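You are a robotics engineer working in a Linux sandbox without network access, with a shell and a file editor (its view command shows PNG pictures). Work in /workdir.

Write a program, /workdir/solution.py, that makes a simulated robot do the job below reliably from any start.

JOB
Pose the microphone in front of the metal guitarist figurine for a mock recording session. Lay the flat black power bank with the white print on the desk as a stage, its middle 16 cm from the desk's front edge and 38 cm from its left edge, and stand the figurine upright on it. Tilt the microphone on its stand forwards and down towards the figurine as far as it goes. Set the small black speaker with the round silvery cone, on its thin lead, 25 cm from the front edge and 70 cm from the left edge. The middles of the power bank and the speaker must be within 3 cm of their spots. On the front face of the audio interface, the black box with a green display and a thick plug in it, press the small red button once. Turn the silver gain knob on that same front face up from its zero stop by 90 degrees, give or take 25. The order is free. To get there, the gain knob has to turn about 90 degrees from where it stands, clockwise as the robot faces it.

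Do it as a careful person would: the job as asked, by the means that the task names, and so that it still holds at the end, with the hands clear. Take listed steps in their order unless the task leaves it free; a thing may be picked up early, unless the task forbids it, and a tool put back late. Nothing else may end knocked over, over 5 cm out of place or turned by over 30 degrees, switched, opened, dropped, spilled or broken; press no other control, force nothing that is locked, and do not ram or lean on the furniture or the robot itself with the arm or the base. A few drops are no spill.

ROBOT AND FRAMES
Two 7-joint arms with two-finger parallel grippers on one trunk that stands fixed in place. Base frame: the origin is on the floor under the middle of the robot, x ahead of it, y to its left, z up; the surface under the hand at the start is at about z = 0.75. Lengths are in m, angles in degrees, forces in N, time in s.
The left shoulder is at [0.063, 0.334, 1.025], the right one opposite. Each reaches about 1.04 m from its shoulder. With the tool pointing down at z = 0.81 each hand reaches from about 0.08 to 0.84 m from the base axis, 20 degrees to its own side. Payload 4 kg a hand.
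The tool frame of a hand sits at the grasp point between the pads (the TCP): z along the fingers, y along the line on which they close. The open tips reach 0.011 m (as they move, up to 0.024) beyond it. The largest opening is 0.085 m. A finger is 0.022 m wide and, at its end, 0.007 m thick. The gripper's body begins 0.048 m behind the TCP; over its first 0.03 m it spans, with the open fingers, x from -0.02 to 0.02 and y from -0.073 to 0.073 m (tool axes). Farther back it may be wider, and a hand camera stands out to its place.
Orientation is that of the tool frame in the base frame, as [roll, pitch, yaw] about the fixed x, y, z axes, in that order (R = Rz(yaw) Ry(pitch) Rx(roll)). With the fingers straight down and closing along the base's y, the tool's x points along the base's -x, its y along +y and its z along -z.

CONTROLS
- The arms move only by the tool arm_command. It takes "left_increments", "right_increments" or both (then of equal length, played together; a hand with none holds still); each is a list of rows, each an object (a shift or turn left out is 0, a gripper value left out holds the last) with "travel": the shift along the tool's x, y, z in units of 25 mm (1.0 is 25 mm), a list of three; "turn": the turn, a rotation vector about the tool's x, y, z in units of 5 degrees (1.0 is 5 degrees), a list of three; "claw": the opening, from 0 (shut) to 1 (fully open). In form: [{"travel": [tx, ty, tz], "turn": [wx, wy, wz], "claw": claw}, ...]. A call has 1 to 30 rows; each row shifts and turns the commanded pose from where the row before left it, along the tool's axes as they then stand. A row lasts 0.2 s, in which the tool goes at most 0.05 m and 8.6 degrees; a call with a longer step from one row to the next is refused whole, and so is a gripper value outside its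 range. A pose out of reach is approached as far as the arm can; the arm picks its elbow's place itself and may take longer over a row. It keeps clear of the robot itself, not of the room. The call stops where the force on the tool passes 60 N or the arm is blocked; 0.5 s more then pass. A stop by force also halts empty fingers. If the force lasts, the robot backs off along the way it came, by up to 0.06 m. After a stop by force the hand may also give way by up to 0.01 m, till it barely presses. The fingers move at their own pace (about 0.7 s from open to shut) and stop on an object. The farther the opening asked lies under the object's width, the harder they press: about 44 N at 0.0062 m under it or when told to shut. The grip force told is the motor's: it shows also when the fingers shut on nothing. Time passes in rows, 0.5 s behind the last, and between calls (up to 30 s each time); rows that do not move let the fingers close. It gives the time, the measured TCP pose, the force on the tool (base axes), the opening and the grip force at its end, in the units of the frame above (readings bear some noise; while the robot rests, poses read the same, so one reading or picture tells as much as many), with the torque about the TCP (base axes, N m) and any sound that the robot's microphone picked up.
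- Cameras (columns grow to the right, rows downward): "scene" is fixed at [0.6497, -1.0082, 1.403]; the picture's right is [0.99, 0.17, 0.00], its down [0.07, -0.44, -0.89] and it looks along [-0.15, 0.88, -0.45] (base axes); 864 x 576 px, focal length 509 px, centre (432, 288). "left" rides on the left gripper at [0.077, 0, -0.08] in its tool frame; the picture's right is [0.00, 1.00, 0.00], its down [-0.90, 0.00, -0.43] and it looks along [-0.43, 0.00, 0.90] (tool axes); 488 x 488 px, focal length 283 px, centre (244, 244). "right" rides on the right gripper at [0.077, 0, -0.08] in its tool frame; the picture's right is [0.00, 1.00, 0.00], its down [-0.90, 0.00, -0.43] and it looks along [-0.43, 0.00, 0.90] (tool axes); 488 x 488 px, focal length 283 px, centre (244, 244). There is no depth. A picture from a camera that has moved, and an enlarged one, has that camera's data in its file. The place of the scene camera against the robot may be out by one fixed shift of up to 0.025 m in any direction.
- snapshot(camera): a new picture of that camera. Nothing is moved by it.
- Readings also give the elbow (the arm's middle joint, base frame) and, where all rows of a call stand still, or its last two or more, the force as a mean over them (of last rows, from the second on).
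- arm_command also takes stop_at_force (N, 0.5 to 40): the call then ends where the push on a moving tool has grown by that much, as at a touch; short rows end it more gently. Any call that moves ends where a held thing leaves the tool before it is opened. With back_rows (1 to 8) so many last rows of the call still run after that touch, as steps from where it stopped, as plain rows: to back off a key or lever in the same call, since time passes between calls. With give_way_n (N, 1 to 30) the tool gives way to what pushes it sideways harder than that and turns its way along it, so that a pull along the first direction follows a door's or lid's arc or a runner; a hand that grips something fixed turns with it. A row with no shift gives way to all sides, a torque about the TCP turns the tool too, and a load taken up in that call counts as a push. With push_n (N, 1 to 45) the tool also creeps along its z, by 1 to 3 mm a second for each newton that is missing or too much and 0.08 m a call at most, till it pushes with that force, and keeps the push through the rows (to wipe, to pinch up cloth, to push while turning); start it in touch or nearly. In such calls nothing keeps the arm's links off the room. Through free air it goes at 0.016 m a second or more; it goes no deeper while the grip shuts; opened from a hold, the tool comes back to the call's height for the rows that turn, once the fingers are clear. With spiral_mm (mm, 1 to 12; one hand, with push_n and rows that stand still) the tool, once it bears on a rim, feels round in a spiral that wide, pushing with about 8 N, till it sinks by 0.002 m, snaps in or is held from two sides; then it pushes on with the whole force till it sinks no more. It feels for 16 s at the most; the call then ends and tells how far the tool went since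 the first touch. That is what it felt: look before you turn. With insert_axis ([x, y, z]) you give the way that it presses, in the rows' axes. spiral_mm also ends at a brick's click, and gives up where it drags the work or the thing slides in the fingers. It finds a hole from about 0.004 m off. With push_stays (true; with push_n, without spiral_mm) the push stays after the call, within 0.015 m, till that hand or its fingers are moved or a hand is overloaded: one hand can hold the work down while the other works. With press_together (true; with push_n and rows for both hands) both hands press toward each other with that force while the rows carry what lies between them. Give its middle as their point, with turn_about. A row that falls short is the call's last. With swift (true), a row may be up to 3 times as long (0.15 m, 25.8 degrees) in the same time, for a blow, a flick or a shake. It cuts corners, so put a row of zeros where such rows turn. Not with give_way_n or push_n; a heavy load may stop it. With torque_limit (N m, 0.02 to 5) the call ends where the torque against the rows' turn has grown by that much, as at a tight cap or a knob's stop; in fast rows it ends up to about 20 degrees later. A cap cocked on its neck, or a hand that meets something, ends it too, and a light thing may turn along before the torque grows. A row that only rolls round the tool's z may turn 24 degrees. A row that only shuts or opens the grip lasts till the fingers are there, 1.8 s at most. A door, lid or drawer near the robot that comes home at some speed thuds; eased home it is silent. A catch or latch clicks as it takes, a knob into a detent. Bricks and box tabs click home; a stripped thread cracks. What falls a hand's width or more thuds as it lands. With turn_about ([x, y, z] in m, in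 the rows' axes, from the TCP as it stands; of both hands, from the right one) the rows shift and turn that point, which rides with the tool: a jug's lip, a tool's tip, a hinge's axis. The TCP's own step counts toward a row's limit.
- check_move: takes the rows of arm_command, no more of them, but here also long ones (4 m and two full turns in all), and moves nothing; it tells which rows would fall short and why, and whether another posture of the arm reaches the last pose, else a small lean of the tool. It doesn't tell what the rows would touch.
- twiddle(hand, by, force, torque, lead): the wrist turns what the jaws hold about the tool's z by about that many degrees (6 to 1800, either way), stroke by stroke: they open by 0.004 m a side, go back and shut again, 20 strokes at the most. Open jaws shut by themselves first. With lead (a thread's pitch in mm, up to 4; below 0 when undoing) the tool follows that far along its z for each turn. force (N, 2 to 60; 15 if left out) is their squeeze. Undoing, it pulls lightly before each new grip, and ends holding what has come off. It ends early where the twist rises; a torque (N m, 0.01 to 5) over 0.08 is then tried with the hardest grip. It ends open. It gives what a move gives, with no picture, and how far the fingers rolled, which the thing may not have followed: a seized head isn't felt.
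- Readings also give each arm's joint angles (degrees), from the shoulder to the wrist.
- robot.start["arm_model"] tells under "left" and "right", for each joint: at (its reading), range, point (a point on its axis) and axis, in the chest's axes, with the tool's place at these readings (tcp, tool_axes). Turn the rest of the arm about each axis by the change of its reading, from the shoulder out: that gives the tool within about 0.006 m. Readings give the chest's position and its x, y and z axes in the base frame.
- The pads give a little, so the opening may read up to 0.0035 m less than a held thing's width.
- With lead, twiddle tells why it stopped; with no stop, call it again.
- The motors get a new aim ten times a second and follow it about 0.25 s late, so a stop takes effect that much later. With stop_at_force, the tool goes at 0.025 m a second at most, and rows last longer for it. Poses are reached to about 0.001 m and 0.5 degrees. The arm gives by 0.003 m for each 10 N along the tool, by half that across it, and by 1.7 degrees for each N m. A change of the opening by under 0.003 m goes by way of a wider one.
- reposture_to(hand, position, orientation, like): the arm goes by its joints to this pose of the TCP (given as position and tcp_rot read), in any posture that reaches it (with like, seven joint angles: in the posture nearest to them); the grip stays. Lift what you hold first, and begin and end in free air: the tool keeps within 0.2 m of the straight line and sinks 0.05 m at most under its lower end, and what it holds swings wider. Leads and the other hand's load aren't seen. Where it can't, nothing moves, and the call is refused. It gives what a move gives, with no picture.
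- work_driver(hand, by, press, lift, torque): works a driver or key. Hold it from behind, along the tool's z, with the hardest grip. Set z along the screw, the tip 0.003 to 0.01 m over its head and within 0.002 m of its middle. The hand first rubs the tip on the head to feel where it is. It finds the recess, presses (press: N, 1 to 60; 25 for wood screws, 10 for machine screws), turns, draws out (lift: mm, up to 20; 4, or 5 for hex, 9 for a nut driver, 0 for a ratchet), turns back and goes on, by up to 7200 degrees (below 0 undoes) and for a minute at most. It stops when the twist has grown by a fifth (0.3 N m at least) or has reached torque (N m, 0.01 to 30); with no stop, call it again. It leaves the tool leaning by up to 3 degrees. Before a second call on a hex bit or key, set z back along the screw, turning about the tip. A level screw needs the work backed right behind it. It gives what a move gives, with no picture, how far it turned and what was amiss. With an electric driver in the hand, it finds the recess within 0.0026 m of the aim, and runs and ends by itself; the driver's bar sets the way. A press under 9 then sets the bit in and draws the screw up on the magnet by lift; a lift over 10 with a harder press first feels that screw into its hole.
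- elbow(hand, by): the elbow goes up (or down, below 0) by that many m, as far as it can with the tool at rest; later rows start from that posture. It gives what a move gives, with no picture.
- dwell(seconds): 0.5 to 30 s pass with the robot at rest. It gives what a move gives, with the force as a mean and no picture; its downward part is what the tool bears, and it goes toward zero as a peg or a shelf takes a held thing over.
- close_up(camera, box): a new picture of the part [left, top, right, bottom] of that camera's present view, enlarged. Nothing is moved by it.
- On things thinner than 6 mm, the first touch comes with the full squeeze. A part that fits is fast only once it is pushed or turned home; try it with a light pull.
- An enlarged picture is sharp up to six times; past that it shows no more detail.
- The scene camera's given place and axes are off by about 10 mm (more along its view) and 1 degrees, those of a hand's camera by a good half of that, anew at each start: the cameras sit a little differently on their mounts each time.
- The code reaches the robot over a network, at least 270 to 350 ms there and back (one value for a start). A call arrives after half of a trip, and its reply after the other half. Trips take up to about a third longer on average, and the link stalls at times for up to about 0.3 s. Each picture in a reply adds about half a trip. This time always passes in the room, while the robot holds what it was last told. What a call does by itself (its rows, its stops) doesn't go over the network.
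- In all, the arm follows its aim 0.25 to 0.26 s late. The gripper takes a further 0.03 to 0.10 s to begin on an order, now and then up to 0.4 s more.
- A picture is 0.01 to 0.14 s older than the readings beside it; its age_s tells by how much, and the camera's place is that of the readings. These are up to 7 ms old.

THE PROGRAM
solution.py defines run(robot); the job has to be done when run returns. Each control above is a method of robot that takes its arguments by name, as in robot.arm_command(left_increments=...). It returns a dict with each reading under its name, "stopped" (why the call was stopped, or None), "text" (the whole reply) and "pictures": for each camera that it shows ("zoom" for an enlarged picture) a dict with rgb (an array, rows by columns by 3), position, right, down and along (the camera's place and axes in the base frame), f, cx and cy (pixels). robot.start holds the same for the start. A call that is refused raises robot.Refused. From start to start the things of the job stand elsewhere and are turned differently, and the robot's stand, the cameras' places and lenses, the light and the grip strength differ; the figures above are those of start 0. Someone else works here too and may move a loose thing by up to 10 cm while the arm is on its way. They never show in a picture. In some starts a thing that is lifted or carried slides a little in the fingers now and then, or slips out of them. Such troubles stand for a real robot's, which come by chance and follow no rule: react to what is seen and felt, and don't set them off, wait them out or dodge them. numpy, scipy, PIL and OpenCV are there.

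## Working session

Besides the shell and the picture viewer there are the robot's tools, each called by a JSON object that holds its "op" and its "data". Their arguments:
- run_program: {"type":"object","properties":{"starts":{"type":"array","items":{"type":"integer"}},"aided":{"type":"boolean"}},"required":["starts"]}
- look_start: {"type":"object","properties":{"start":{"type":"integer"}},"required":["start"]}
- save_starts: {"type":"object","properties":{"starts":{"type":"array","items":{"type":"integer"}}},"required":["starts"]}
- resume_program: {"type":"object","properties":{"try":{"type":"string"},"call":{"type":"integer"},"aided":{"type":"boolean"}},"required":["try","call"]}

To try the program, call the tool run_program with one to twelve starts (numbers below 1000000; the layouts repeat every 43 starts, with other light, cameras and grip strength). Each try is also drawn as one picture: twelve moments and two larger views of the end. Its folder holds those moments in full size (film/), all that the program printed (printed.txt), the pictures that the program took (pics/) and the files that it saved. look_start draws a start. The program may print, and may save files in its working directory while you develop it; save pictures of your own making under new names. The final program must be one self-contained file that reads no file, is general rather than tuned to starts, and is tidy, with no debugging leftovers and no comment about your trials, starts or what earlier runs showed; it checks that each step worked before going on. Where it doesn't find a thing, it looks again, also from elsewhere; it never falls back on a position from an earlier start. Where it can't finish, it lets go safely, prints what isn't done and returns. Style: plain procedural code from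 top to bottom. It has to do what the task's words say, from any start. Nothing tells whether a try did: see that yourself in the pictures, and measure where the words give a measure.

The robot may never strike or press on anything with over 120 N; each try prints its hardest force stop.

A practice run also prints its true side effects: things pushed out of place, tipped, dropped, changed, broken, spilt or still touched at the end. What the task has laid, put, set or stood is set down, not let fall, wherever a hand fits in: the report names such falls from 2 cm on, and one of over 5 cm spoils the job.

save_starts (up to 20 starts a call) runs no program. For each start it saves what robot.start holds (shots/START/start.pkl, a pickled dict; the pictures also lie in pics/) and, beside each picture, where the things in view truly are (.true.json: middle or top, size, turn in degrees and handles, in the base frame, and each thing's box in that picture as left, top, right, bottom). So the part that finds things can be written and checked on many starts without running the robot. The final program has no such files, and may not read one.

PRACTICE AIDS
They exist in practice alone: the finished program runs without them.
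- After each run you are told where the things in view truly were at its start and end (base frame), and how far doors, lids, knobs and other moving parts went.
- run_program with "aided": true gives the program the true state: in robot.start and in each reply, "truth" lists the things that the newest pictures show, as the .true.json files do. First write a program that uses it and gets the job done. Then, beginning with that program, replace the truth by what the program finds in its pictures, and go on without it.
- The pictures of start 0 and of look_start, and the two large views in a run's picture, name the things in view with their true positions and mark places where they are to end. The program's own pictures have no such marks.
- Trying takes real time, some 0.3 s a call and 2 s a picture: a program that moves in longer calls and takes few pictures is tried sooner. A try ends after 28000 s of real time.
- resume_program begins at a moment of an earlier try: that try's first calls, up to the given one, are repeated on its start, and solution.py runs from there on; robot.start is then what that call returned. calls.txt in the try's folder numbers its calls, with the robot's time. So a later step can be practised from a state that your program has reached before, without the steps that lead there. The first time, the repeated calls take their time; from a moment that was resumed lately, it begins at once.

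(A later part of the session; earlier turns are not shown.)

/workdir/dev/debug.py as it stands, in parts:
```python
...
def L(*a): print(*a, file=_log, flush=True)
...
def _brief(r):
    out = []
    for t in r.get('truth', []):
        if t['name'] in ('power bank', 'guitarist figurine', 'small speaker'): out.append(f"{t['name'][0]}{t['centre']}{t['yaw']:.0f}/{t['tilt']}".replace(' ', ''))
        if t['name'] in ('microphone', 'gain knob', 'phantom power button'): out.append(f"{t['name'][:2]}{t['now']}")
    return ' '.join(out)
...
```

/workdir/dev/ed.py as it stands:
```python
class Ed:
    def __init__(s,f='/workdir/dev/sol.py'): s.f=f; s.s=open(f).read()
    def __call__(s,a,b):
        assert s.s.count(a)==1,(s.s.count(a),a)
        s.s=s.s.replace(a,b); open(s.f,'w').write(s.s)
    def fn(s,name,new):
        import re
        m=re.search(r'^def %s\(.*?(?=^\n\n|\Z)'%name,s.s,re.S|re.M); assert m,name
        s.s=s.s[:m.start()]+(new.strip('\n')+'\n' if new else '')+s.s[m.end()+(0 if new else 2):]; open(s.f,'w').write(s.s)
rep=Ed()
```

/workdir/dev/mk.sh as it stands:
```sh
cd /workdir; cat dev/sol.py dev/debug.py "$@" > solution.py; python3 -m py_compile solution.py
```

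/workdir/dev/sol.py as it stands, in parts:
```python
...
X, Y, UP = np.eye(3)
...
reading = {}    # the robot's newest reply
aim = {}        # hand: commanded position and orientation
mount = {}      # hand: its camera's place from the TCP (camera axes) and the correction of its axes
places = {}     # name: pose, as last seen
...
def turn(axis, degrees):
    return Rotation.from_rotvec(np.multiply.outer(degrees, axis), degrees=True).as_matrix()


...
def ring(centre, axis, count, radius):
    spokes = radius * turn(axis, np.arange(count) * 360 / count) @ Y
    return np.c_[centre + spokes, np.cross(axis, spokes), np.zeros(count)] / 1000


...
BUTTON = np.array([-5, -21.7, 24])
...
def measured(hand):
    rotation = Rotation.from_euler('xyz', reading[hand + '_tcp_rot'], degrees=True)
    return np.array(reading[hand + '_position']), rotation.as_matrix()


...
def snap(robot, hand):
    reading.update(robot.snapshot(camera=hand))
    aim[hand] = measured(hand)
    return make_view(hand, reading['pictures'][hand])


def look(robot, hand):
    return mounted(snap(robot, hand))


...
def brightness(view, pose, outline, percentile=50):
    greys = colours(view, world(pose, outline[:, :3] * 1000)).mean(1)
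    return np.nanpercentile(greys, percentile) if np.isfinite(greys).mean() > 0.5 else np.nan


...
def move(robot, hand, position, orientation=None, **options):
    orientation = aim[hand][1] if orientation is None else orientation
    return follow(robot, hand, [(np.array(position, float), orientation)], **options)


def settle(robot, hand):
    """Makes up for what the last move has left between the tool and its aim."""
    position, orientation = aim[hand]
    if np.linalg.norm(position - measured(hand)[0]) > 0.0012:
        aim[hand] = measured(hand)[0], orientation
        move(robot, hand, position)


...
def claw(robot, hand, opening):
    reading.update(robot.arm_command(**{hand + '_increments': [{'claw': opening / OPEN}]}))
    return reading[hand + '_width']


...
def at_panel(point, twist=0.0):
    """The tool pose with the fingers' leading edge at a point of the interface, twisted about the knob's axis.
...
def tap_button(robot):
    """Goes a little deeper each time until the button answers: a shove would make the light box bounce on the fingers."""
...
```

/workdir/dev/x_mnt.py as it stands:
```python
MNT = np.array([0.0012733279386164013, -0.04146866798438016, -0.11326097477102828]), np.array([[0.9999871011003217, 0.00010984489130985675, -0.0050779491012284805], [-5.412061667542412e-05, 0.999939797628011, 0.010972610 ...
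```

View /workdir/pics/a.png

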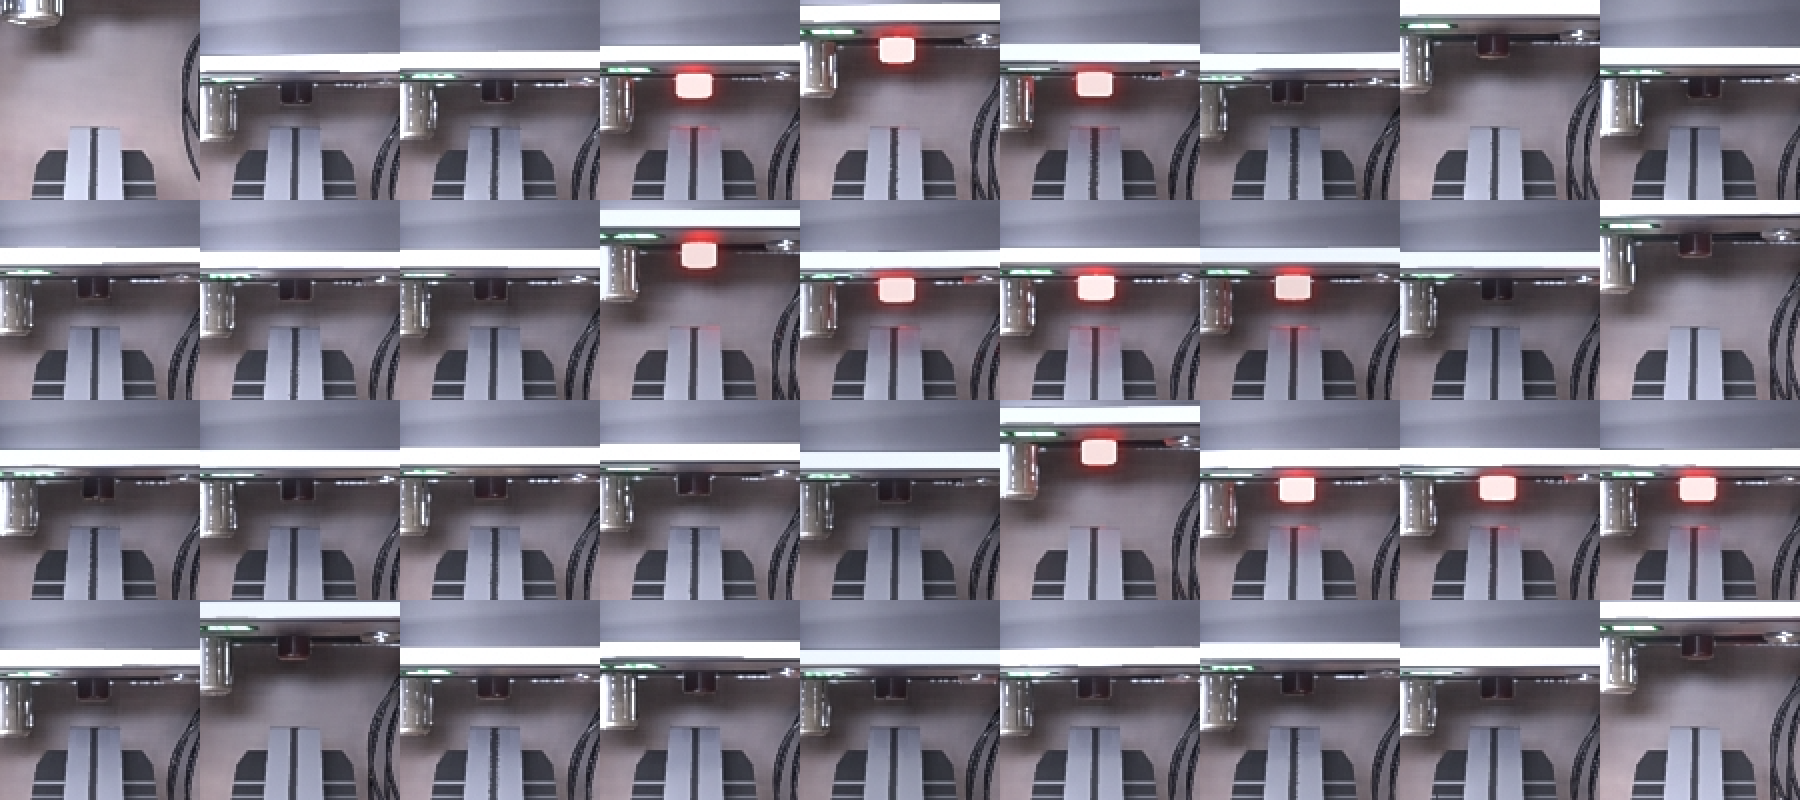

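```bash
cd /workdir && sed -n 183,192p runs/018_start0/calls.txt; cat runs/018_start0/pics/223_right.json | head -c 600; echo; python3 - <<'E'
import glob,cv2,numpy as np
F=sorted(glob.glob('/workdir/runs/018_start0/pics/*right*.png'))
S=[]
for f in F:
    im=cv2.imread(f)[200:300,228:260,::-1].astype(int)
    S.append(((im[...,0]>130)&(im[...,0]>1.7*im[...,1])).sum())
print(sorted(S)[::6])
T=[float(l.split()[1]) for l in open('runs/018_start0/calls.txt').read().split('\n')[182:] if 'snapshot' in l]
print(len(T),len(S),np.round(np.diff(T)[:12],1))
i=0
for l in open('runs/018_start0/log.txt'):
    w=l.split('[')[0].split()[1:]; o=[]
    for x in w:
        if x=='|': o.append(x); continue
        o.append(('L' if S[i]>12 else 'd')+'*'*x.count('*')); i+=1
    print(' '.join(o),end='   //   ')
E
```

```text
183 366.9 s arm_command
184 367.2 s snapshot
185 369.7 s arm_command
186 370.8 s arm_command
187 372.5 s arm_command
188 372.8 s snapshot
189 374.8 s arm_command
190 375.2 s snapshot
191 377.1 s arm_command
192 377.5 s snapshot
{"position": [0.8864, -0.1746, 0.8967], "right": [0.1542, -0.9881, -0.0013], "down": [-0.9732, -0.1517, -0.1729], "along": [0.1705, 0.0278, -0.9849], "f": 283.0, "cx": 244.0, "cy": 244.0, "age_s": 0.037}
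[np.int64(0), np.int64(0), np.int64(0), np.int64(0), np.int64(0), np.int64(0), np.int64(0), np.int64(0), np.int64(0), np.int64(0), np.int64(0), np.int64(0), np.int64(0), np.int64(0), np.int64(0), np.int64(0), np.int64(0), np.int64(0), np.int64(0), np.int64(0), np.int64(58), np.int64(68), np.int64(74), np.int64(76), np.int64(79), np.int64(84), np.int64(89), np.int64(93), np.int64(96), np.int64(107), np.int64(115), np.int64(121), np.int64(129), np.int64(133), np.int64(145), np.int64(154)]
213 213 [5.6 2.4 2.3 1.6 3.6 2.2 1.6 4.7 2.4 2.4 2.2 1.6]
d | d d L   //   L | L d   //   d | d d d d*   //   L | L L L d   //   d | d d d d d*   //   L | L L L d*   //   d | d d d d d d*   //   d | d L   //   L | L L   //   L | L   //   L | L d   //   d | d d d*   //   L | L L L   //   L | L   //   L | L   //   L | L d*   //   d | d d d d*   //   L | L   //   L | L   //   L | L d   //   d | d d d d d*   //   L | L L   //   L | L   //   L | L   //   L | d   //   d | d d d d d*   //   L | L d   //   d | d d*   //   L | L   //   L | L L L L   //   L | L L L d*   //   d | d d d d d d*   //   d | d d d*   //   L | L   //   L | L L   //   L | L d   //   d | d d d L   //   L | L L d   //   d | d d d d d*   //   L | L   //   L | L L d*   //   d | d d d d d d d d*   //   L | d*   //   d | d d*   //   d | d d*   //   L | d   //   d | d d*   //   L | L d   //   d | d d d d*   //   d | d L L   //   L | L   //   L | L d   //   d | d*   //   L | L L d   //   d | d*   //   L | L L L L*   //   L | L   //   L | L   //   L | L   //   L | L d   //   
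```

```bash
cd /workdir; grep -hv "^[0-9]* [0-9]* \|PIC" runs/012_start5/log.txt | tail -n +6 | cut -c1-170 | head -30; echo; grep -hv "^[0-9]* [0-9]* \|PIC" runs/013_start5/log.txt | cut -c1-220; echo; cat runs/014_*/log.txt | grep -i "step\|tap" | grep -v "^[0-9]* [0-9]* " | cut -c1-330 | head -24; tail -32 runs/014_start53/solution.py
```

```text
steps 0.5 0.0 0.0 0.0 0.5 0.6 1.1 1.7 1.9* | out 0 [ 0.6 -0.9  0.4] [0.898, -0.102, 0.774]
steps 0.5 0.0 0.0 0.6 0.7 1.1 1.3 1.2 1.8 2.0* | out 0 [ 0.7 -0.7  0.2] [0.898, -0.102, 0.774]
steps 0.5 0.0 0.3 0.7 0.6 1.2 1.7 1.6 1.6 1.6 2.1** | out 0 [ 1.4 -0.7  0.4] [0.898, -0.102, 0.774]
steps 0.5 0.0 0.0 0.0 0.0 0.5 1.0 1.7 2.1* | out 0 [ 1.   1.7 -0.1] [0.898, -0.102, 0.774]
steps 0.5 0.0 0.0 0.0 0.0 0.0 0.4 0.8 1.1 1.5 2.0* | out 0 [ 1.  -0.3 -0.4] [0.898, -0.102, 0.774]
steps 0.5 0.0 0.0 0.0 0.0 0.5 0.7 0.7 1.4 1.5 2.1* | out 0 [ 1.2 -0.5 -1. ] [0.898, -0.102, 0.774]
steps 0.9 0.0 0.0 0.0 0.0 0.5 1.2 2.3* | out 0 [ 1.4 -0.  -0.8] [0.898, -0.102, 0.774]
steps 0.9 0.0 0.0 0.0 0.5 1.1 1.7 2.3* | out 0 [1.3 0.4 0.3] [0.898, -0.102, 0.774]
steps 0.9 0.0 0.0 0.1 1.0 1.3 1.9* | out 0 [ 0.9 -0.1  1. ] [0.898, -0.102, 0.774]
steps 0.9 0.0 0.0 0.0 0.0 1.4 1.8 3.0* | out 0 [2.1 0.7 0.6] [0.898, -0.102, 0.774]
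steps 0.9 0.0 0.0 0.4 0.4 1.6 2.7* | out 0 [2.1 0.7 0.4] [0.898, -0.102, 0.774]
steps 0.9 0.0 0.0 0.3 1.0 2.6* | out 0 [ 1.8  0.7 -0. ] [0.898, -0.102, 0.774]
steps 0.9 0.0 0.0 0.3 1.2 1.5 2.5* | out 0 [ 1.5  0.4 -1. ] [0.898, -0.102, 0.774]
steps 0.9 0.0 0.0 0.5 1.7 1.8* | out 0 [ 1.1 -0.4  0.2] [0.898, -0.102, 0.774]
steps 0.9 0.0 0.0 1.0 1.4 2.0* | out 0 [ 1.2  0.3 -0.1] [0.898, -0.102, 0.774]
steps 0.9 0.0 0.0 0.4 0.9 2.4* | out 0 [ 1.4 -0.3 -0.1] [0.899, -0.102, 0.774]
onerow 2.9* | out 0 [1.2 0.9 0.9] [0.899, -0.102, 0.774]
onerow 3.0* | out 0 [1.6 0.9 0.3] [0.899, -0.102, 0.774]
onerow 2.9* | out 0 [1.4 1.1 0.3] [0.899, -0.102, 0.774]
onerow 2.3* | out 0 [ 0.7  0.8 -0.1] [0.899, -0.102, 0.774]
onerow 2.6* | out 0 [ 1.1 -0.3 -1.9] [0.899, -0.102, 0.774]
onerow 2.4* | out 0 [0.9 1.6 0.4] [0.899, -0.102, 0.774]
onerow 2.0* | out 0 [ 0.5  1.2 -0.1] [0.899, -0.102, 0.774]
onerow 2.1* | out 0 [ 0.7  2.3 -0.6] [0.899, -0.102, 0.774]
slowrows 2.1* | out 0 [ 0.6  0.1 -0.4] [0.899, -0.102, 0.774]
slowrows 2.9* | out 0 [ 1.6  0.5 -0.7] [0.899, -0.102, 0.774]
slowrows 1.8* | out 0 [ 0.3 -0.9 -0.5] [0.899, -0.102, 0.774]
slowrows 1.6 | out 0 [-0.  -1.8  0.1] [0.899, -0.102, 0.774]
slowrows 2.3* | out 0 [0.9 1.5 0.4] [0.899, -0.102, 0.774]
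slowrows 2.5* | out 0 [ 1.  -1.6 -1.1] [0.899, -0.102, 0.774]

{} 0.0 0.0 0.3 1.0 1.7 2.0* 2.9 still 2.9 wiggle 2.4 1.9 2.2 | out 0 [ 1.8  2.2 -0.9] [0.898, -0.102, 0.774]
{} 0.0 0.2 0.7 1.4 2.3* still 2.2 wiggle 1.7 2.2 1.8 | out 0 [0.3 0.7 1. ] [0.898, -0.102, 0.774]
{'y': -3.5} 0.0 0.0 0.3 0.8 1.6 2.2* still 2.1 wiggle 2.2 1.9 2.1 | out 0 [ 1.7 -4.5  1.1] [0.898, -0.102, 0.774]
{'y': -3.5} 0.0 0.0 0.0 1.0 1.2 1.8 1.8* 2.8 still 2.7 wiggle 2.6 2.4 2.4 | out 0 [ 2.3 -3.7 -1.4] [0.899, -0.103, 0.774]
{'z': -2} 0.0 0.0 0.0 0.2 1.1 1.3 1.8 2.0* 2.9 still 2.8 wiggle 3.0 2.7 2.4 | out 0 [ 2.   0.9 -3.8] [0.9, -0.103, 0.774]
{'z': -2} 0.0 0.0 0.5 0.5 1.6 2.0* 2.8 still 2.8 wiggle 2.1 2.7 1.7 | out 0 [ 1.2  1.2 -3.3] [0.901, -0.103, 0.774]
{'z': 2} 0.0 0.0 0.0 0.6 1.3 1.5 2.0* 2.7 still 2.7 wiggle 2.2* 2.4 1.4 | out 0 [2.2 0.4 4.5] [0.901, -0.103, 0.774]
{'z': 2} 0.0 0.1 0.2 1.3 1.2 2.0* 2.3 still 2.5 wiggle 2.3 2.0 2.5 | out 0 [1.7 0.6 2.2] [0.901, -0.103, 0.774]
{'y': -6, 'yaw': -6} 0.4 0.6 1.2 1.4 2.1* 2.7 still 2.7 wiggle 3.0 2.4 2.7 | out 0 [ 2.9 -5.2 -2.2] [0.902, -0.103, 0.774]
{'y': -6, 'yaw': -6} 0.0 0.0 0.5 1.1 1.7 2.5* still 2.4 wiggle 2.3 2.6 3.0 | out 0 [ 2.6 -6.1 -0.3] [0.902, -0.103, 0.774]
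poke 2.0 1 0 1 1 1 0 1 1 [0.902, -0.103, 0.774]
poke 3.5 2 1 2 1 2 1 1 2 [0.917, -0.103, 0.774]

STEPS 1 0.0 0.5 1.7 1.7 2.2* [ 1.3 -0.2 -1.3] [0.898, -0.102, 0.774]
TAPS 1 1 0.5 [0.897, -0.102, 0.774]
STEPS 1 0.0 0.0 0.0 0.5 0.8 2.2* [ 0.7 -0.7 -1.3] [0.897, -0.102, 0.774]
TAPS 1 9 3.75 [0.897, -0.102, 0.774]
STEPS 1 0.0 0.2 0.7 1.6 2.1* [ 0.7 -1.1 -0.1] [0.897, -0.102, 0.774]
TAPS 1 0 2.5 [0.897, -0.102, 0.774]
STEPS 2 0.0 0.2 0.8 1.3 2.0** [ 1.4 -1.7  0.6] [0.898, -0.103, 0.774]
TAPS 1 5 3.75 [0.898, -0.103, 0.774]
STEPS 1 0.0 0.0 0.0 1.1 1.2 1.9* [ 1.4 -0.1 -1.9] [0.898, -0.103, 0.774]
TAPS 1 0 2.5 [0.898, -0.103, 0.774]
STEPS 1 0.0 0.0 0.0 0.3 0.9 2.2* [ 1.4 -1.4 -0.4] [0.898, -0.103, 0.774]
TAPS 1 2 2.25 [0.898, -0.103, 0.774]
STEPS 1 0.0 0.4 1.2 1.8* [1.2 0.3 0.2] [0.898, -0.103, 0.774]
TAPS 1 2 2.0 [0.898, -0.103, 0.774]
STEPS 1 0.0 0.3 1.5 1.6 2.1* [ 1.6 -0.6 -1.6] [0.898, -0.103, 0.774]
TAPS 1 4 2.75 [0.898, -0.103, 0.774]
STEPS 1 0.0 0.0 0.0 0.1 1.0 1.6 2.3* [2.1 0.1 0.5] [0.899, -0.103, 0.774]
TAPS 1 7 5.0 [0.899, -0.103, 0.774]
STEPS 3 1.7 0.7*** [ 5.1 -1.4  5.8] [0.899, -0.103, 0.774]
TAPS 1 4 5.75 [0.899, -0.103, 0.774]
STEPS 1 0.0 0.0 0.0 0.5 1.5 2.1* [ 2.9  0.6 -0.8] [0.899, -0.103, 0.774]
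TAPS 1 0 4.5 [0.899, -0.103, 0.774]
STEPS 1 0.0 0.0 0.0 0.0 0.0 0.2 1.1 1.8* [ 2.4 -0.5 -1.5] [0.899, -0.103, 0.774]
TAPS 1 2 4.25 [0.899, -0.103, 0.774]
    for h in SHOULDER:
        if h in robot.start.get('pictures', {}):
            pickle.dump(dict(pic=robot.start['pictures'][h], hand=h, state={a: b for a, b in robot.start.items() if a != 'pictures'}), open('000_start%s.pkl' % h, 'wb'))
    _run(_Robot(robot))

def run(robot):
    for h in SHOULDER:
        pickle.dump(dict(pic=robot.start['pictures'][h], hand=h, state={a: b for a, b in robot.start.items() if a != 'pictures'}), open('000_start%s.pkl' % h, 'wb'))
    R = _Robot(robot); reading.update(robot.start)
    get_bearings(R); survey(R); lookout_views(R, 1); go_to_lookout(R, 'left'); approach_panel(R); claw(robot, 'right', 0)
    a = turn(UP, 9.1)
    def T(n): return [t for t in reading['truth'] if t['name'].startswith(n)][0]
    def edge():
        p, R = measured('right'); return (((p + R @ FINGER_EDGE) - world(places['interface'], BUTTON)) @ a * 1000).round(1)
    def P(d): return at_panel(BUTTON + (d, 0, -0.7))
    def clicks(): return reading['text'].count('click')
    def ph(): return abs(round(T('phantom')['now'] * 1000, 1))
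    first = -2.0; tap = 0
    for rep in range(20):
        move(robot, 'right', *P(-5), step=0.01); settle(robot, 'right'); out = []
        for d in np.arange(first + 0.1 * (rep % 8), 9, 0.8):
            move(robot, 'right', *P(d)); out.append(f"{ph()}{'*' * clicks()}"); c = clicks()
            if c: break
        first = d - 3.6; e = edge()
        move(robot, 'right', *P(-10), step=0.01)
        L('STEPS', c + clicks(), *out, e, T('gain')['pivot'])
        move(robot, 'right', *P(-5), step=0.01); settle(robot, 'right')
        for k, d in enumerate(np.arange(tap, 9, 0.5)):
            follow(robot, 'right', [P(d - 2.5), P(d), P(d), P(-5)], step=0.02)
            if clicks(): break
        tap = d - 1.25
        L('TAPS', clicks(), k, d, T('gain')['pivot'])
```

```bash
cd /workdir && cat > dev/x_btn.py <<'E'

def run(robot):
    reading.update(robot.start); aim['right'] = measured('right')
    mount['right'] = MNT
    def T(n): return [t for t in reading['truth'] if t['name'].startswith(n)][0]
    def P(d, y=0, z=0): return at_panel(BUTTON + (d, y, z))
    def clicks(): return reading['text'].count('click')
    def ph(): return abs(round(T('phantom')['now'] * 1000, 1))
    def lit():
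        im = look(robot, 'right')['rgb'][200:300, 220:268].astype(int)
        return 'L' if ((im[..., 0] > 130) & (im[..., 0] > 1.7 * im[..., 1])).sum() > 5 else 'd'
    move(robot, 'right', aim['right'][0] - 0.03 * X + 0.01 * UP, step=0.01); lit()
    L(T('phantom'))
    ax = T('gain')['axis']; places['interface'] = np.r_[T('gain')['pivot'][:2], 0.75, np.degrees(np.arctan2(ax[1], ax[0]))]
    move(robot, 'right', *P(-5), step=0.005); settle(robot, 'right')
    for rep in range(4):
        move(robot, 'right', *P(-2), step=0.002); move(robot, 'right', *P(2.2), step=0.0025); t = reading['clock']; out = [ph(), clicks()]
        for k in range(7 if rep % 2 == 0 else 2): out.append(lit() + '%.1f' % (reading['clock'] - t))
        L('delay', *out)
        move(robot, 'right', *P(-5))
    d = -2
    def goto(level, pics):
        nonlocal d
        out = []; s = 1 if level > ph() else -1
        for k in range(25):
            d += 0.3 * s; move(robot, 'right', *P(d)); o = f"{ph()}{'*' * clicks()}"
            if pics and ph() > 0.7 and ph() != (out and float(out[-1][:3])): o += lit()
            out.append(o)
            if (ph() - level) * s >= 0: break
        return out
    move(robot, 'right', *P(d))
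    for low in (1.3, 0, 1.1, 0, 0.9, 0.7, 1.0, 0.8, 0.6, 1.2, 0.9, 0.5, 1.0, 0.7, 0):
        robot.dwell(seconds=2.5); s0 = lit(); o = goto(1.9, s0 == 'L'); robot.dwell(seconds=2.5); s1 = lit()
        L(s0, 'in', *o, s1, 'out', *goto(low, False))
E
sh dev/mk.sh dev/x_mnt.py dev/x_btn.py
```

```text
(no output)
```

{"op": "resume_program", "data": {"try": "016_start0", "call": 182, "aided": true}}

```text
start 0: the program ran to its end; ended at 892 s after 481 calls; force stops 0; side effects: phantom button is still touched; picture: runs/019_start0/film.png
truly, at the start (base frame, m): power bank middle [0.405, -0.089, 0.76], turned -90.0 degrees; desk front strip top [0.405, -0.35, 0.75], turned -90.0 degrees; guitarist figurine middle [0.363, -0.19, 0.839], turned 5.0 degrees; microphone middle [0.806, 0.145, 1.135], turned to -20.0 degrees (shut -25.0, open 25.0); gain knob middle [0.891, -0.153, 0.774], turned to 0.0 degrees (shut 0.0, open 270.0); small speaker middle [0.639, -0.478, 0.758], turned -139.0 degrees
truly, at the end (base frame, m): power bank middle [0.421, 0.135, 0.76], turned 180.0 degrees; desk front strip top [0.405, -0.35, 0.75], turned -90.0 degrees; guitarist figurine middle [0.425, 0.142, 0.859], turned 64.0 degrees; microphone middle [0.806, 0.145, 1.135], turned to -20.0 degrees (shut -25.0, open 25.0); phantom power button middle [0.931, -0.173, 0.774], slid to -0.0 (shut 0.0, open 0.003); gain knob middle [0.924, -0.152, 0.774], turned to 56.8 degrees (shut 0.0, open 270.0); small speaker middle [0.511, -0.185, 0.758], turned -139.0 degrees; microphone plug middle [0.903, -0.11, 0.774], turned -83.0 degrees; coiled thin wire middle [0.881, -0.223, 0.752]; tangled thin wire middle [0.922, -0.236, 0.755]; tangled thin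 wire middle [0.883, -0.238, 0.754]; audio interface middle [0.987, -0.142, 0.773], turned -83.0 degrees; volume knob middle [0.978, -0.121, 0.802], turned to 0.0 degrees (shut 0.0, open 270.0); thin wire middle [0.865, -0.248, 0.752]; thin wire middle [0.964, -0.239, 0.751]; cable strap roll middle [0.824, -0.1, 0.768], turned -59.0 degrees
truly, parts that move: microphone turns from -25 (shut) to 25 (open) degrees: -20 at the start, -20 to -20 on the way, -20 at the end; gain knob turns from 0 (shut) to 270 (open) degrees: 0 at the start, 0 to 90.2 on the way, 56.8 at the end; phantom power button slides from 0 (shut) to 3 (open) mm: -0 at the start, -0 to 3 on the way, -0 at the end; volume knob turns from 0 (shut) to 270 (open) degrees: 0 at the start, 0 to 0 on the way, 0 at the end
```

```bash
cd /workdir; cat runs/019_start0/log.txt | cut -c1-420
```

```text
{'name': 'phantom power button', 'centre': [0.898, -0.174, 0.774], 'handles': [[0.896, -0.174, 0.774]], 'moves': 'slides', 'axis': [0.99, 0.16, 0.0], 'now': -0.0, 'shut_open': [0.0, 0.003]}
delay 3.0 1 d0.0 d0.0 d0.0 L0.0 L0.0 L0.0 L0.0
delay 2.1 1 d0.0 d0.0
delay 2.8 1 d0.0 d0.0 d0.0 L0.0 L0.0 L0.0 L0.0
delay 2.4 1 d0.0 d0.0
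d in 0.0 0.0 0.0 0.0 0.0 0.0 0.6 0.3 1.1 0.4 0.9 1.1 1.7 2.2* L out 1.8 1.8 1.3
L in 0.8L 1.3d 2.2*d d out 1.8 1.8 1.4 0.7 0.8 0.6 0.3 0.0
d in 0.0 0.0 0.0 0.0 0.4 0.4 1.0 1.0 1.0 1.4 2.0* L out 2.2 2.3 1.6 1.7 1.7 1.6** 0.8
d in 1.1* 1.0 1.0 1.5 1.4 1.8* 1.8 1.8 2.3 d out 2.4 1.8 1.8 1.8 1.3 1.3 0.9 0.9 0.6 0.3 0.2 0.0
d in 0.0 0.0 0.0 0.0 0.0 0.0 0.0 0.0 0.0 0.5 0.9 1.6 1.6 1.9* L out 2.8 2.1 2.3 1.6 1.7 1.3 0.7
L in 1.1d 1.7*d 1.3d 1.6***d 1.5d 0.6 0.1 0.1 0.1 0.1 0.2 0.2 0.2 0.4 0.4 0.4 0.4 0.4 1.5d 1.6d 2.0*d d out 1.3 1.3 1.1 0.8 0.5
d in 0.3 0.3 0.1 0.1 0.1 0.3 0.3 0.3 0.3 1.0 1.0 1.0 1.0 1.0 1.7 1.6 2.1* L out 2.6 2.6 2.6 1.7 2.1 1.6 1.5 1.0
L in 1.5L 1.5 1.8*L 1.8 1.8 1.8 2.4L L out 2.5 2.2 2.0 2.0 1.0 0.4
L in 1.1d 1.6d 1.2d 1.1d 1.5d 1.7*d 1.6d 1.7d 1.5d 1.5 1.5 1.5 1.5 1.2*d 0.8****d 0.4 0.4 0.5 0.5 0.5 1.3d 1.4d 2.0*L L out 0.9 0.7 0.4
L in 0.7 1.4d 0.9d 1.8*d 1.8 1.9L L out 1.9 1.4 1.4 1.0
L in 0.7 1.1L 1.4d 1.5d 1.4d 1.7d 1.6d 1.7d 1.1*d 0.8d 0.7 0.7 1.2d 1.2 1.2 1.3d 2.3*L L out 1.5 0.8
L in 1.4L 1.3*d 0.7*** 1.0L 1.2d 1.6d 1.1d 0.7 0.9d 1.5**d 0.9d 1.5L 1.2L 1.5d 1.0d 1.4*d 1.1d 1.4**d 1.6d 1.7L 2.0*d d out 2.1 2.1 2.1 2.1 1.3 1.3 0.0
L in 0.0 0.0 0.4 0.3 0.3 0.3 0.3 0.3 0.4 0.4 0.4 0.4 0.5 0.5 0.5 0.5 1.2d 1.1d 1.9*d 1.3d 1.7*d 1.9d d out 2.4 2.4 2.4 2.4 1.3 1.0
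L in 0.2 0.1 0.7 1.2d 1.2 1.2 1.6d 1.9*d d out 1.7 1.6 1.7 1.7 1.7 1.3 1.5 1.2 1.1 0.9 0.6
d in 0.0 0.0 0.0 0.0 0.1 0.1 0.5 0.5 1.1 1.3 1.3 1.4 1.4 1.5 1.6 1.6 2.4* d out 2.4 2.4 2.4 2.4 2.4 1.9 2.2 1.4 1.0 1.0 0.7 0.7 0.7 0.4 0.0
```

```bash
cd /workdir/dev && python3 - <<'E'
from ed import rep
rep.fn('button_is_lit','''
def button_is_lit(view):
    return brightness(view, places['interface'], ring(BUTTON + X, X, 12, 1.5)) > 110
''')
rep.fn('tap_button','''
def push_button(robot):
    """Pushes only until the button clicks, as the light box would slide away."""
    claw(robot, 'right', 0)
    for gap in (15, 4):
        move(robot, 'right', *at_panel(BUTTON - gap * X), step=gap / 1000)
        settle(robot, 'right')
    for depth in np.arange(1.8, 7):
        move(robot, 'right', *at_panel(BUTTON + depth * X), step=0.003)
        if 'click' in reading['text']:
            break
    move(robot, 'right', *at_panel(BUTTON - 12 * X))
    robot.dwell(seconds=2)      # the light is slow to come on
''')
rep("            tap_button(robot)","            push_button(robot)")
E
cd ..; grep -v "PIC\|lookout" runs/016_start6/log.txt | sed -e 's/ e \[[^]]*\]//' -e 's/ mi-20.0 ph-0.0 ga0.0//' | cut -c1-250 | grep -B12 -A4 "held thing"; grep -B2 -A2 "go_to_lookout r" runs/016_start6/log.txt | grep -v PIC | sed -e 's/ F .* q / q /' | tail -34 | cut -c1-140
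```

```text
79 174 go_home/claw l [0.4814, 0.3195, 1.1191] F [-0.2, -0.9, 0.0] w 0.0852 q [-3, 15, -5, 76, 1, 90, -3]   
96 230 carry/pick l [0.4359, -0.1857, 0.9983] F [-0.1, 0.3, -0.9] w 0.0852 q [47, 52, -25, 36, 19, 94, 16]   
97 231 carry/pick l [0.435, -0.1859, 0.999] F [0.7, -0.6, -0.2] w 0.0852 q [46, 52, -28, 36, 22, 94, 37]   
   FIND figurine 1 ([0.4358, -0.1858, 0.75, -99.3715], [0.36, 0.71, 0.39]) 0.6s
99 234 carry/pick l [0.4351, -0.1864, 0.9497] F [-0.7, 0.0, 0.1] w 0.0852 q [45, 53, -28, 44, 22, 86, 36]   
   FIND figurine 1 ([0.4366, -0.1854, 0.75, -99.2427], [0.3, 0.67, 0.33]) 0.5s
101 236 pick/claw l [0.4347, -0.1866, 0.9501] F [0.5, 0.5, 0.7] w 0.0706 q [45, 53, -28, 44, 22, 86, 36]   
102 237 carry/pick l [0.4361, -0.1855, 0.9515] F [-0.3, 0.3, 0.1] w 0.0706 q [45, 53, -28, 44, 22, 86, 36]   
103 240 carry/pick l [0.4376, -0.1849, 0.917] F [-1.0, 0.4, 0.2] w 0.0706 q [44, 54, -27, 49, 22, 81, 35]   
104 240 pick/settle l [0.4361, -0.1858, 0.9161] F [-0.1, 0.2, -0.5] w 0.0706 q [44, 54, -27, 49, 22, 80, 34]   
105 242 pick/claw l [0.436, -0.1858, 0.9158] F [-0.8, 0.0, 0.6] w 0.0277 q [44, 54, -27, 49, 22, 80, 34]   
106 244 bring/take_along l [0.437, -0.1862, 0.9538] F [0.3, -0.8, -3.3] w 0.0277 q [45, 53, -28, 44, 22, 86, 36] p[0.421,0.184,0.76]180/0 g[0.43,-0.194,0.877]-124/0 s[0.68,-0.197,0.758]145/0  
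107 247 bring/take_along l [0.4318, -0.0753, 0.9525] F [-0.2, 1.1, 0.4] w 0.0153 q [37, 38, -19, 72, 12, 72, -13] p[0.421,0.184,0.76]180/0 g[0.465,0.03,0.773]26/93 s[0.68,-0.197,0.758]145/0 stopped in row 10 (left hand): the held thing left the tool;
108 248 carry/claw l [0.4318, -0.0762, 0.9528] F [0.0, -0.1, -0.3] w 0.0706 q [37, 38, -19, 71, 12, 72, -13]   
109 250 go_home/rise l [0.4314, -0.0749, 1.0004] F [-1.4, -1.2, -0.1] w 0.0706 q [37, 36, -19, 66, 11, 79, -12]   
110 251 go_home/rise l [0.4315, -0.0752, 0.9998] F [-0.3, -0.1, -0.6] w 0.0706 q [37, 36, -19, 66, 11, 79, -12]   
111 252 carry/go_home l [0.4316, -0.0749, 1.0003] F [-0.4, -0.1, -0.3] w 0.0706 q [37, 37, -20, 65, 12, 80, -8]   
302 655 lookout_views/go_to_lookout l [0.4905, 0.0333, 1.1238] q [42, 21, 4, 68, 7, 80, -39] e [0.17, 0.23, 1.42]   
--
304 658 lookout_views/go_to_lookout l [0.53, 0.2678, 1.1162] q [17, 12, 10, 82, 0, 73, -7] e [0.14, 0.31, 1.44]   
306 661 lookout_views/go_to_lookout r [0.493, -0.1672, 1.1183] q [35, 11, 13, 83, 3, 73, -23] e [0.13, -0.29, 1.43]   
308 664 lookout_views/go_to_lookout r [0.6088, -0.4517, 1.1204] q [2, 15, 25, 83, -20, 57, 28] e [0.17, -0.33, 1.43]   
310 676 lookout_views/go_to_lookout l [0.4381, 0.0799, 1.1197] q [37, 19, 6, 70, -2, 91, -32] e [0.17, 0.25, 1.42]   
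--
312 678 lookout_views/go_to_lookout l [0.4811, 0.3203, 1.1211] q [10, 15, 13, 76, -4, 90, 3] e [0.17, 0.31, 1.43]   
314 682 lookout_views/go_to_lookout r [0.4372, -0.1191, 1.1188] q [39, 16, 14, 74, -4, 90, -26] e [0.16, -0.26, 1.43]   
316 686 lookout_views/go_to_lookout r [0.5623, -0.3986, 1.12] q [7, 16, 23, 77, -10, 74, 16] e [0.18, -0.32, 1.43]   
318 696 carry/pick r [0.717, -0.293, 0.9998] q [6, 56, 14, 26, -12, 99, 42] e [0.41, -0.3, 1.26]   
--
321 702 carry/claw r [0.7387, -0.2933, 0.9992] q [2, 67, -31, 3, 30, 110, 77] e [0.44, -0.32, 1.2]   
322 704 carry/go_home r [0.7382, -0.2931, 0.9987] q [2, 67, -29, 3, 28, 110, 62] e [0.44, -0.32, 1.19]   
323 706 go_home/go_to_lookout r [0.7388, -0.3264, 1.0174] q [-2, 65, -30, 4, 27, 110, 64] e [0.44, -0.35, 1.21]   
324 709 lookout_views/go_to_lookout l [0.4412, 0.081, 1.1179] q [35, 20, 4, 69, -1, 91, -32] e [0.18, 0.25, 1.42]   
326 712 lookout_views/go_to_lookout l [0.4793, 0.3193, 1.1207] q [10, 14, 11, 76, -3, 89, 1] e [0.16, 0.32, 1.44]   
328 716 lookout_views/go_to_lookout r [0.4415, -0.1174, 1.1192] q [12, 19, -26, 72, 8, 91, -37] e [0.19, -0.31, 1.42]   
330 720 lookout_views/go_to_lookout r [0.5592, -0.4029, 1.1169] q [-22, 17, -17, 76, 3, 73, 6] e [0.17, -0.38, 1.43]   
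332 730 lookout_views/go_to_lookout l [0.4909, 0.0307, 1.1203] q [43, 21, 4, 69, 7, 80, -40] e [0.17, 0.23, 1.42]   
--
334 733 lookout_views/go_to_lookout l [0.5314, 0.2679, 1.1188] q [17, 12, 10, 81, 0, 73, -7] e [0.15, 0.31, 1.44]   
336 737 lookout_views/go_to_lookout r [0.4901, -0.1712, 1.1227] q [5, 12, -25, 82, 12, 75, -30] e [0.14, -0.33, 1.44]   
338 741 lookout_views/go_to_lookout r [0.6111, -0.4487, 1.1222] q [-29, 16, -17, 82, -3, 55, 15] e [0.16, -0.39, 1.43]   
340 752 lookout_views/go_to_lookout l [0.4382, 0.0825, 1.1229] q [35, 19, 2, 70, -1, 91, -32] e [0.18, 0.26, 1.42]   
--
342 756 lookout_views/go_to_lookout l [0.4802, 0.3156, 1.1212] q [9, 14, 10, 76, -2, 90, 1] e [0.17, 0.32, 1.43]   
344 760 lookout_views/go_to_lookout r [0.4394, -0.121, 1.1167] q [10, 18, -28, 74, 9, 90, -37] e [0.19, -0.31, 1.43]   
346 764 lookout_views/go_to_lookout r [0.5596, -0.3991, 1.1224] q [-22, 16, -18, 76, 4, 74, 5] e [0.17, -0.38, 1.43]   
348 775 lookout_views/go_to_lookout l [0.4903, 0.0334, 1.1175] q [42, 21, 4, 69, 7, 79, -39] e [0.18, 0.23, 1.42]   
--
350 779 lookout_views/go_to_lookout l [0.5306, 0.2688, 1.1193] q [17, 12, 10, 82, 0, 73, -7] e [0.14, 0.31, 1.44]   
352 782 lookout_views/go_to_lookout r [0.4911, -0.1697, 1.1195] q [5, 12, -25, 82, 12, 74, -30] e [0.14, -0.33, 1.44]   
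354 785 lookout_views/go_to_lookout r [0.6117, -0.4489, 1.121] q [-30, 16, -17, 82, -3, 55, 15] e [0.16, -0.39, 1.43]   
```

```bash
cd /workdir; for f in runs/*/log.txt runs/*/printed.txt; do grep -H -B1 "held thing" $f | grep -v "Trouble\|printed.txt-" | sed -e 's/ q \[[^]]*\]//' -e 's/ e \[[^]]*\]//' -e 's/ mi-20.0 ph-0.0 ga0.0//' -e 's/the held.*//' | cut -c6-260; done
```

```text
015_start13/log.txt-87 178 carry/bring l [0.3594, 0.0139, 0.9539] F [-0.1, -0.7, -3.1] w 0.0278 p[0.421,0.233,0.76]-180/0 g[0.365,0.006,0.877]-49/0 mi-20.0 ga0.0 s[0.57,-0.339,0.758]7/0  
015_start13/log.txt:88 180 carry/bring l [0.3825, 0.0915, 0.9529] F [0.7, 0.3, 1.2] w 0.0001 p[0.421,0.233,0.76]-180/0 g[0.371,0.026,0.839]-40/0 mi-20.0 ga0.0 s[0.57,-0.339,0.758]7/0 stopped in row 8 (left hand): 
016_start3/log.txt-30 65 bring/take_along l [0.374, 0.0617, 0.7899] F [-0.3, 0.0, -2.3] w 0.066 p[0.375,0.062,0.779]-90/0 g[0.386,-0.118,0.839]-21/0 mi-20.0 ga0.0 s[0.557,-0.271,0.758]-7/0  
016_start3/log.txt:31 68 bring/take_along l [0.419, 0.1832, 0.7899] F [-0.7, 0.2, 0.2] w 0.0545 p[0.411,0.17,0.76]-164/0 g[0.386,-0.118,0.839]-21/0 mi-20.0 ga0.0 s[0.557,-0.271,0.758]-7/0 stopped in row 13 (left hand): 
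016_start6/log.txt-106 244 bring/take_along l [0.437, -0.1862, 0.9538] F [0.3, -0.8, -3.3] w 0.0277 p[0.421,0.184,0.76]180/0 g[0.43,-0.194,0.877]-124/0 s[0.68,-0.197,0.758]145/0  
016_start6/log.txt:107 247 bring/take_along l [0.4318, -0.0753, 0.9525] F [-0.2, 1.1, 0.4] w 0.0153 p[0.421,0.184,0.76]180/0 g[0.465,0.03,0.773]26/93 s[0.68,-0.197,0.758]145/0 stopped in row 10 (left hand): 
016_start8/log.txt-60 131 bring/take_along l [0.4219, -0.0578, 0.9535] F [1.0, 0.2, -3.4] w 0.0277 p[0.419,0.235,0.76]-180/0 g[0.425,-0.067,0.876]-66/0 mi-20.0 ga0.0 s[0.716,-0.069,0.758]90/0  
016_start8/log.txt:61 133 bring/take_along l [0.4203, 0.0359, 0.9527] F [-0.1, -0.2, -0.1] w 0.0152 p[0.419,0.235,0.76]-180/0 g[0.425,-0.04,0.839]-58/0 mi-20.0 ga0.0 s[0.716,-0.069,0.758]90/0 stopped in row 8 (left hand): 

016_start8/log.txt-117 250 bring/take_along r [0.7146, -0.0691, 0.7923] F [-0.5, -0.1, -0.7] w 0.0315 p[0.419,0.235,0.76]-180/0 g[0.422,0.24,0.859]65/0 mi-20.0 ga0.0 s[0.716,-0.069,0.773]89/1  
016_start8/log.txt:118 252 bring/take_along r [0.5768, -0.0802, 0.7924] F [0.4, -0.1, 0.6] w 0.0193 p[0.419,0.235,0.76]-180/0 g[0.422,0.24,0.859]65/0 mi-20.0 ga0.0 s[0.638,-0.076,0.758]93/0 stopped in row 10 (right hand): 
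008_start1/printed.txt:38.8 l [0.4161 0.0948 0.7939] [ -3.9 -95.2   2.9] F [-0.1, -0.1, 0.8] w 0.0 p[0.415, 0.068, 0.76] -118.0 0 g[0.452, -0.163, 0.839] -147.0 0 mi -20.0 ga 0.0 s[0.622, -0.339, 0.758] 106.0 0 stopped in row 10 (left hand): 

008_start1/printed.txt:87.6 l [ 0.4507 -0.0681  0.9563] [  30.7 -257.1    0.3] F [0.2, -0.3, 0.3] w 0.0002 p[0.42, 0.189, 0.76] 180.0 0 g[0.447, -0.135, 0.839] -163.0 1 mi -20.0 ga 0.0 s[0.622, -0.339, 0.758] 106.0 0 stopped in row 8 (left hand): 
008_start6/printed.txt:43.0 l [0.418  0.1903 0.7941] [-2.   0.3  3.1] F [0.3, 0.0, 0.7] w 0.0001 p[0.441, 0.157, 0.76] -166.0 0 g[0.43, -0.147, 0.839] -124.0 0 mi -20.0 ph -0.0 ga 0.0 s[0.68, -0.197, 0.758] 145.0 0 stopped in row 16 (left hand): 
008_start7/printed.txt:68.3 l [ 0.3723 -0.082   0.9553] [   3.3 -321.    -0.7] F [0.4, 0.0, 0.4] w 0.0 p[0.369, 0.239, 0.76] 180.0 0 g[0.371, -0.089, 0.839] -115.0 0 mi -20.0 ga 0.0 s[0.573, -0.274, 0.758] -73.0 0 stopped in row 1 (left hand): 
```

```bash
cd /workdir && cat > dev/x_fig.py <<'E'

def run(robot):
    reading.update(robot.start); aim['left'] = measured('left'); h = 'left'
    def show(tag): print(tag, reading['clock'], reading['left_position'], reading['left_width'], reading['left_grip_force'], reading['left_contact_force'], [b for b in _brief(reading).split() if b[:2] == 'g['], (reading['stopped'] or '')[:18], 'thud' in reading['text'])
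    p, R = aim[h]
    move(robot, h, p + DZ * UP); p = aim[h][0]
    claw(robot, h, 0.0275 - SQ); snap(robot, h); show('grip')
    try:
        move(robot, h, p + LIFT * UP, step=0.01); show('lift')
        for k in range(1, N + 1):
            move(robot, h, p + LIFT * UP + Y * 0.2 * k / N, turn(UP, -70 * k / N) @ R, step=STEP); show(k)
    except Trouble: show('stop')
E
echo "DZ=0; SQ=0.012; LIFT=0.038; N=40; STEP=0.018" > dev/x_par.py; sh dev/mk.sh dev/x_par.py dev/x_fig.py
```

```text
(no output)
```

{"op": "resume_program", "data": {"try": "016_start6", "call": 104, "aided": true}}

```text
start 6: the program ran to its end; ended at 257 s after 14 calls; force stops 0; side effects: none; picture: runs/020_start6/film.png
truly, at the start (base frame, m): power bank middle [0.403, -0.016, 0.76], turned -90.0 degrees; desk front strip top [0.405, -0.3, 0.75], turned -90.0 degrees; guitarist figurine middle [0.43, -0.147, 0.839], turned -124.0 degrees; microphone middle [0.806, 0.195, 1.135], turned to -20.0 degrees (shut -25.0, open 25.0); phantom power button middle [0.899, -0.124, 0.774], slid to -0.0 (shut 0.0, open 0.003); gain knob middle [0.891, -0.103, 0.774], turned to 0.0 degrees (shut 0.0, open 270.0); small speaker middle [0.68, -0.197, 0.758], turned 145.0 degrees
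truly, at the end (base frame, m): power bank middle [0.421, 0.184, 0.76], turned 180.0 degrees; desk front strip top [0.405, -0.3, 0.75], turned -90.0 degrees; guitarist figurine middle [0.428, -0.146, 0.839], turned -141.0 degrees; microphone middle [0.806, 0.195, 1.135], turned to -20.0 degrees (shut -25.0, open 25.0); phantom power button middle [0.899, -0.124, 0.774], slid to -0.0 (shut 0.0, open 0.003); gain knob middle [0.891, -0.103, 0.774], turned to 0.0 degrees (shut 0.0, open 270.0); small speaker middle [0.68, -0.197, 0.758], turned 145.0 degrees; jack plug middle [0.61, -0.108, 0.755], turned -91.0 degrees; patch cable middle [0.657, -0.048, 0.753]; plush toy middle [0.631, 0.028, 0.771]; speaker lead middle [0.687, -0.244, 0.751]; red wire middle [0.713, -0.238, 0.762]; left control key middle [0.715, -0.285, 0.775], slid to -0.0 (shut 0.0, open 0.004); stubby screwdriver middle [0.6, -0.51, 0.766], turned 20.0 degrees; space key middle [0.729, -0.403, 0.775], slid to -0.0 (shut 0.0, open 0.004); right alt key middle [0.738, -0.474, 0.775], slid to -0.0 (shut 0.0, open 0.004)
truly, parts that move: microphone turns from -25 (shut) to 25 (open) degrees: -20 at the start, -20 to -20 on the way, -20 at the end; phantom power button slides from 0 (shut) to 3 (open) mm: -0 at the start, -0 to -0 on the way, -0 at the end; gain knob turns from 0 (shut) to 270 (open) degrees: 0 at the start, 0 to 0 on the way, 0 at the end; head thumb screw turns from 0 (shut) to 180 (open) degrees: 0 at the start, 0 to 0 on the way, 0 at the end; microphone pole slides from 0 (shut) to 60 (open) mm: -0 at the start, -0 to -0 on the way, -0 at the end; mute button slides from 0 (shut) to 3 (open) mm: -0 at the start, -0 to -0 on the way, -0 at the end; space key slides from 0 (shut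) to 4 (open) mm: -0 at the start, -0 to -0 on the way, -0 at the end; left alt key slides from 0 (shut) to 4 (open) mm: -0 at the start, -0 to -0 on the way, -0 at the end
grip 243.2 [0.4361, -0.1857, 0.916] 0.0277 27.4 [-0.8, -0.5, -0.5] ['g[0.43,-0.193,0.839]-124/0']  False
lift 245.5 [0.4352, -0.1855, 0.953] 0.0277 27.3 [-0.5, 0.1, -1.4] ['g[0.429,-0.193,0.876]-124/0']  False
1 246.6 [0.435, -0.1806, 0.9539] 0.0277 27.9 [0.2, 0.2, -2.6] ['g[0.428,-0.188,0.877]-126/0']  False
2 247.7 [0.4366, -0.175, 0.9536] 0.0277 27.7 [1.1, 0.1, -3.7] ['g[0.429,-0.182,0.876]-127/0']  False
3 248.8 [0.4359, -0.1704, 0.953] 0.0277 28.0 [-0.5, -0.6, -2.7] ['g[0.429,-0.177,0.876]-129/0']  False
4 249.8 [0.4358, -0.1656, 0.954] 0.0277 27.8 [-0.3, -0.2, -3.2] ['g[0.428,-0.172,0.877]-131/0']  False
5 250.9 [0.4363, -0.1616, 0.954] 0.0277 27.8 [0.3, -1.0, -3.2] ['g[0.429,-0.168,0.877]-133/0']  False
6 252.0 [0.4365, -0.156, 0.9544] 0.0277 28.0 [0.0, 0.7, -3.3] ['g[0.428,-0.162,0.877]-135/0']  False
7 253.1 [0.4365, -0.1515, 0.9537] 0.0277 27.8 [-0.5, 0.8, -3.0] ['g[0.428,-0.157,0.876]-136/0']  False
8 254.1 [0.4363, -0.1466, 0.9535] 0.0277 27.6 [-0.1, 0.1, -2.8] ['g[0.428,-0.152,0.876]-138/0']  False
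9 255.4 [0.4367, -0.1412, 0.9531] 0.0151 0.1 [-0.1, -0.1, -0.6] ['g[0.428,-0.147,0.839]-141/1']  False
stop 256.5 [0.4366, -0.1413, 0.9531] 0.0151 0.1 [0.6, 0.0, -0.1] ['g[0.428,-0.146,0.839]-141/0'] stopped in row 1 ( False
```

```bash
cd /workdir && echo "DZ=0; SQ=0.012; LIFT=0.038; N=1; STEP=0.014" > dev/x_par.py; sh dev/mk.sh dev/x_par.py dev/x_fig.py
```

```text
(no output)
```

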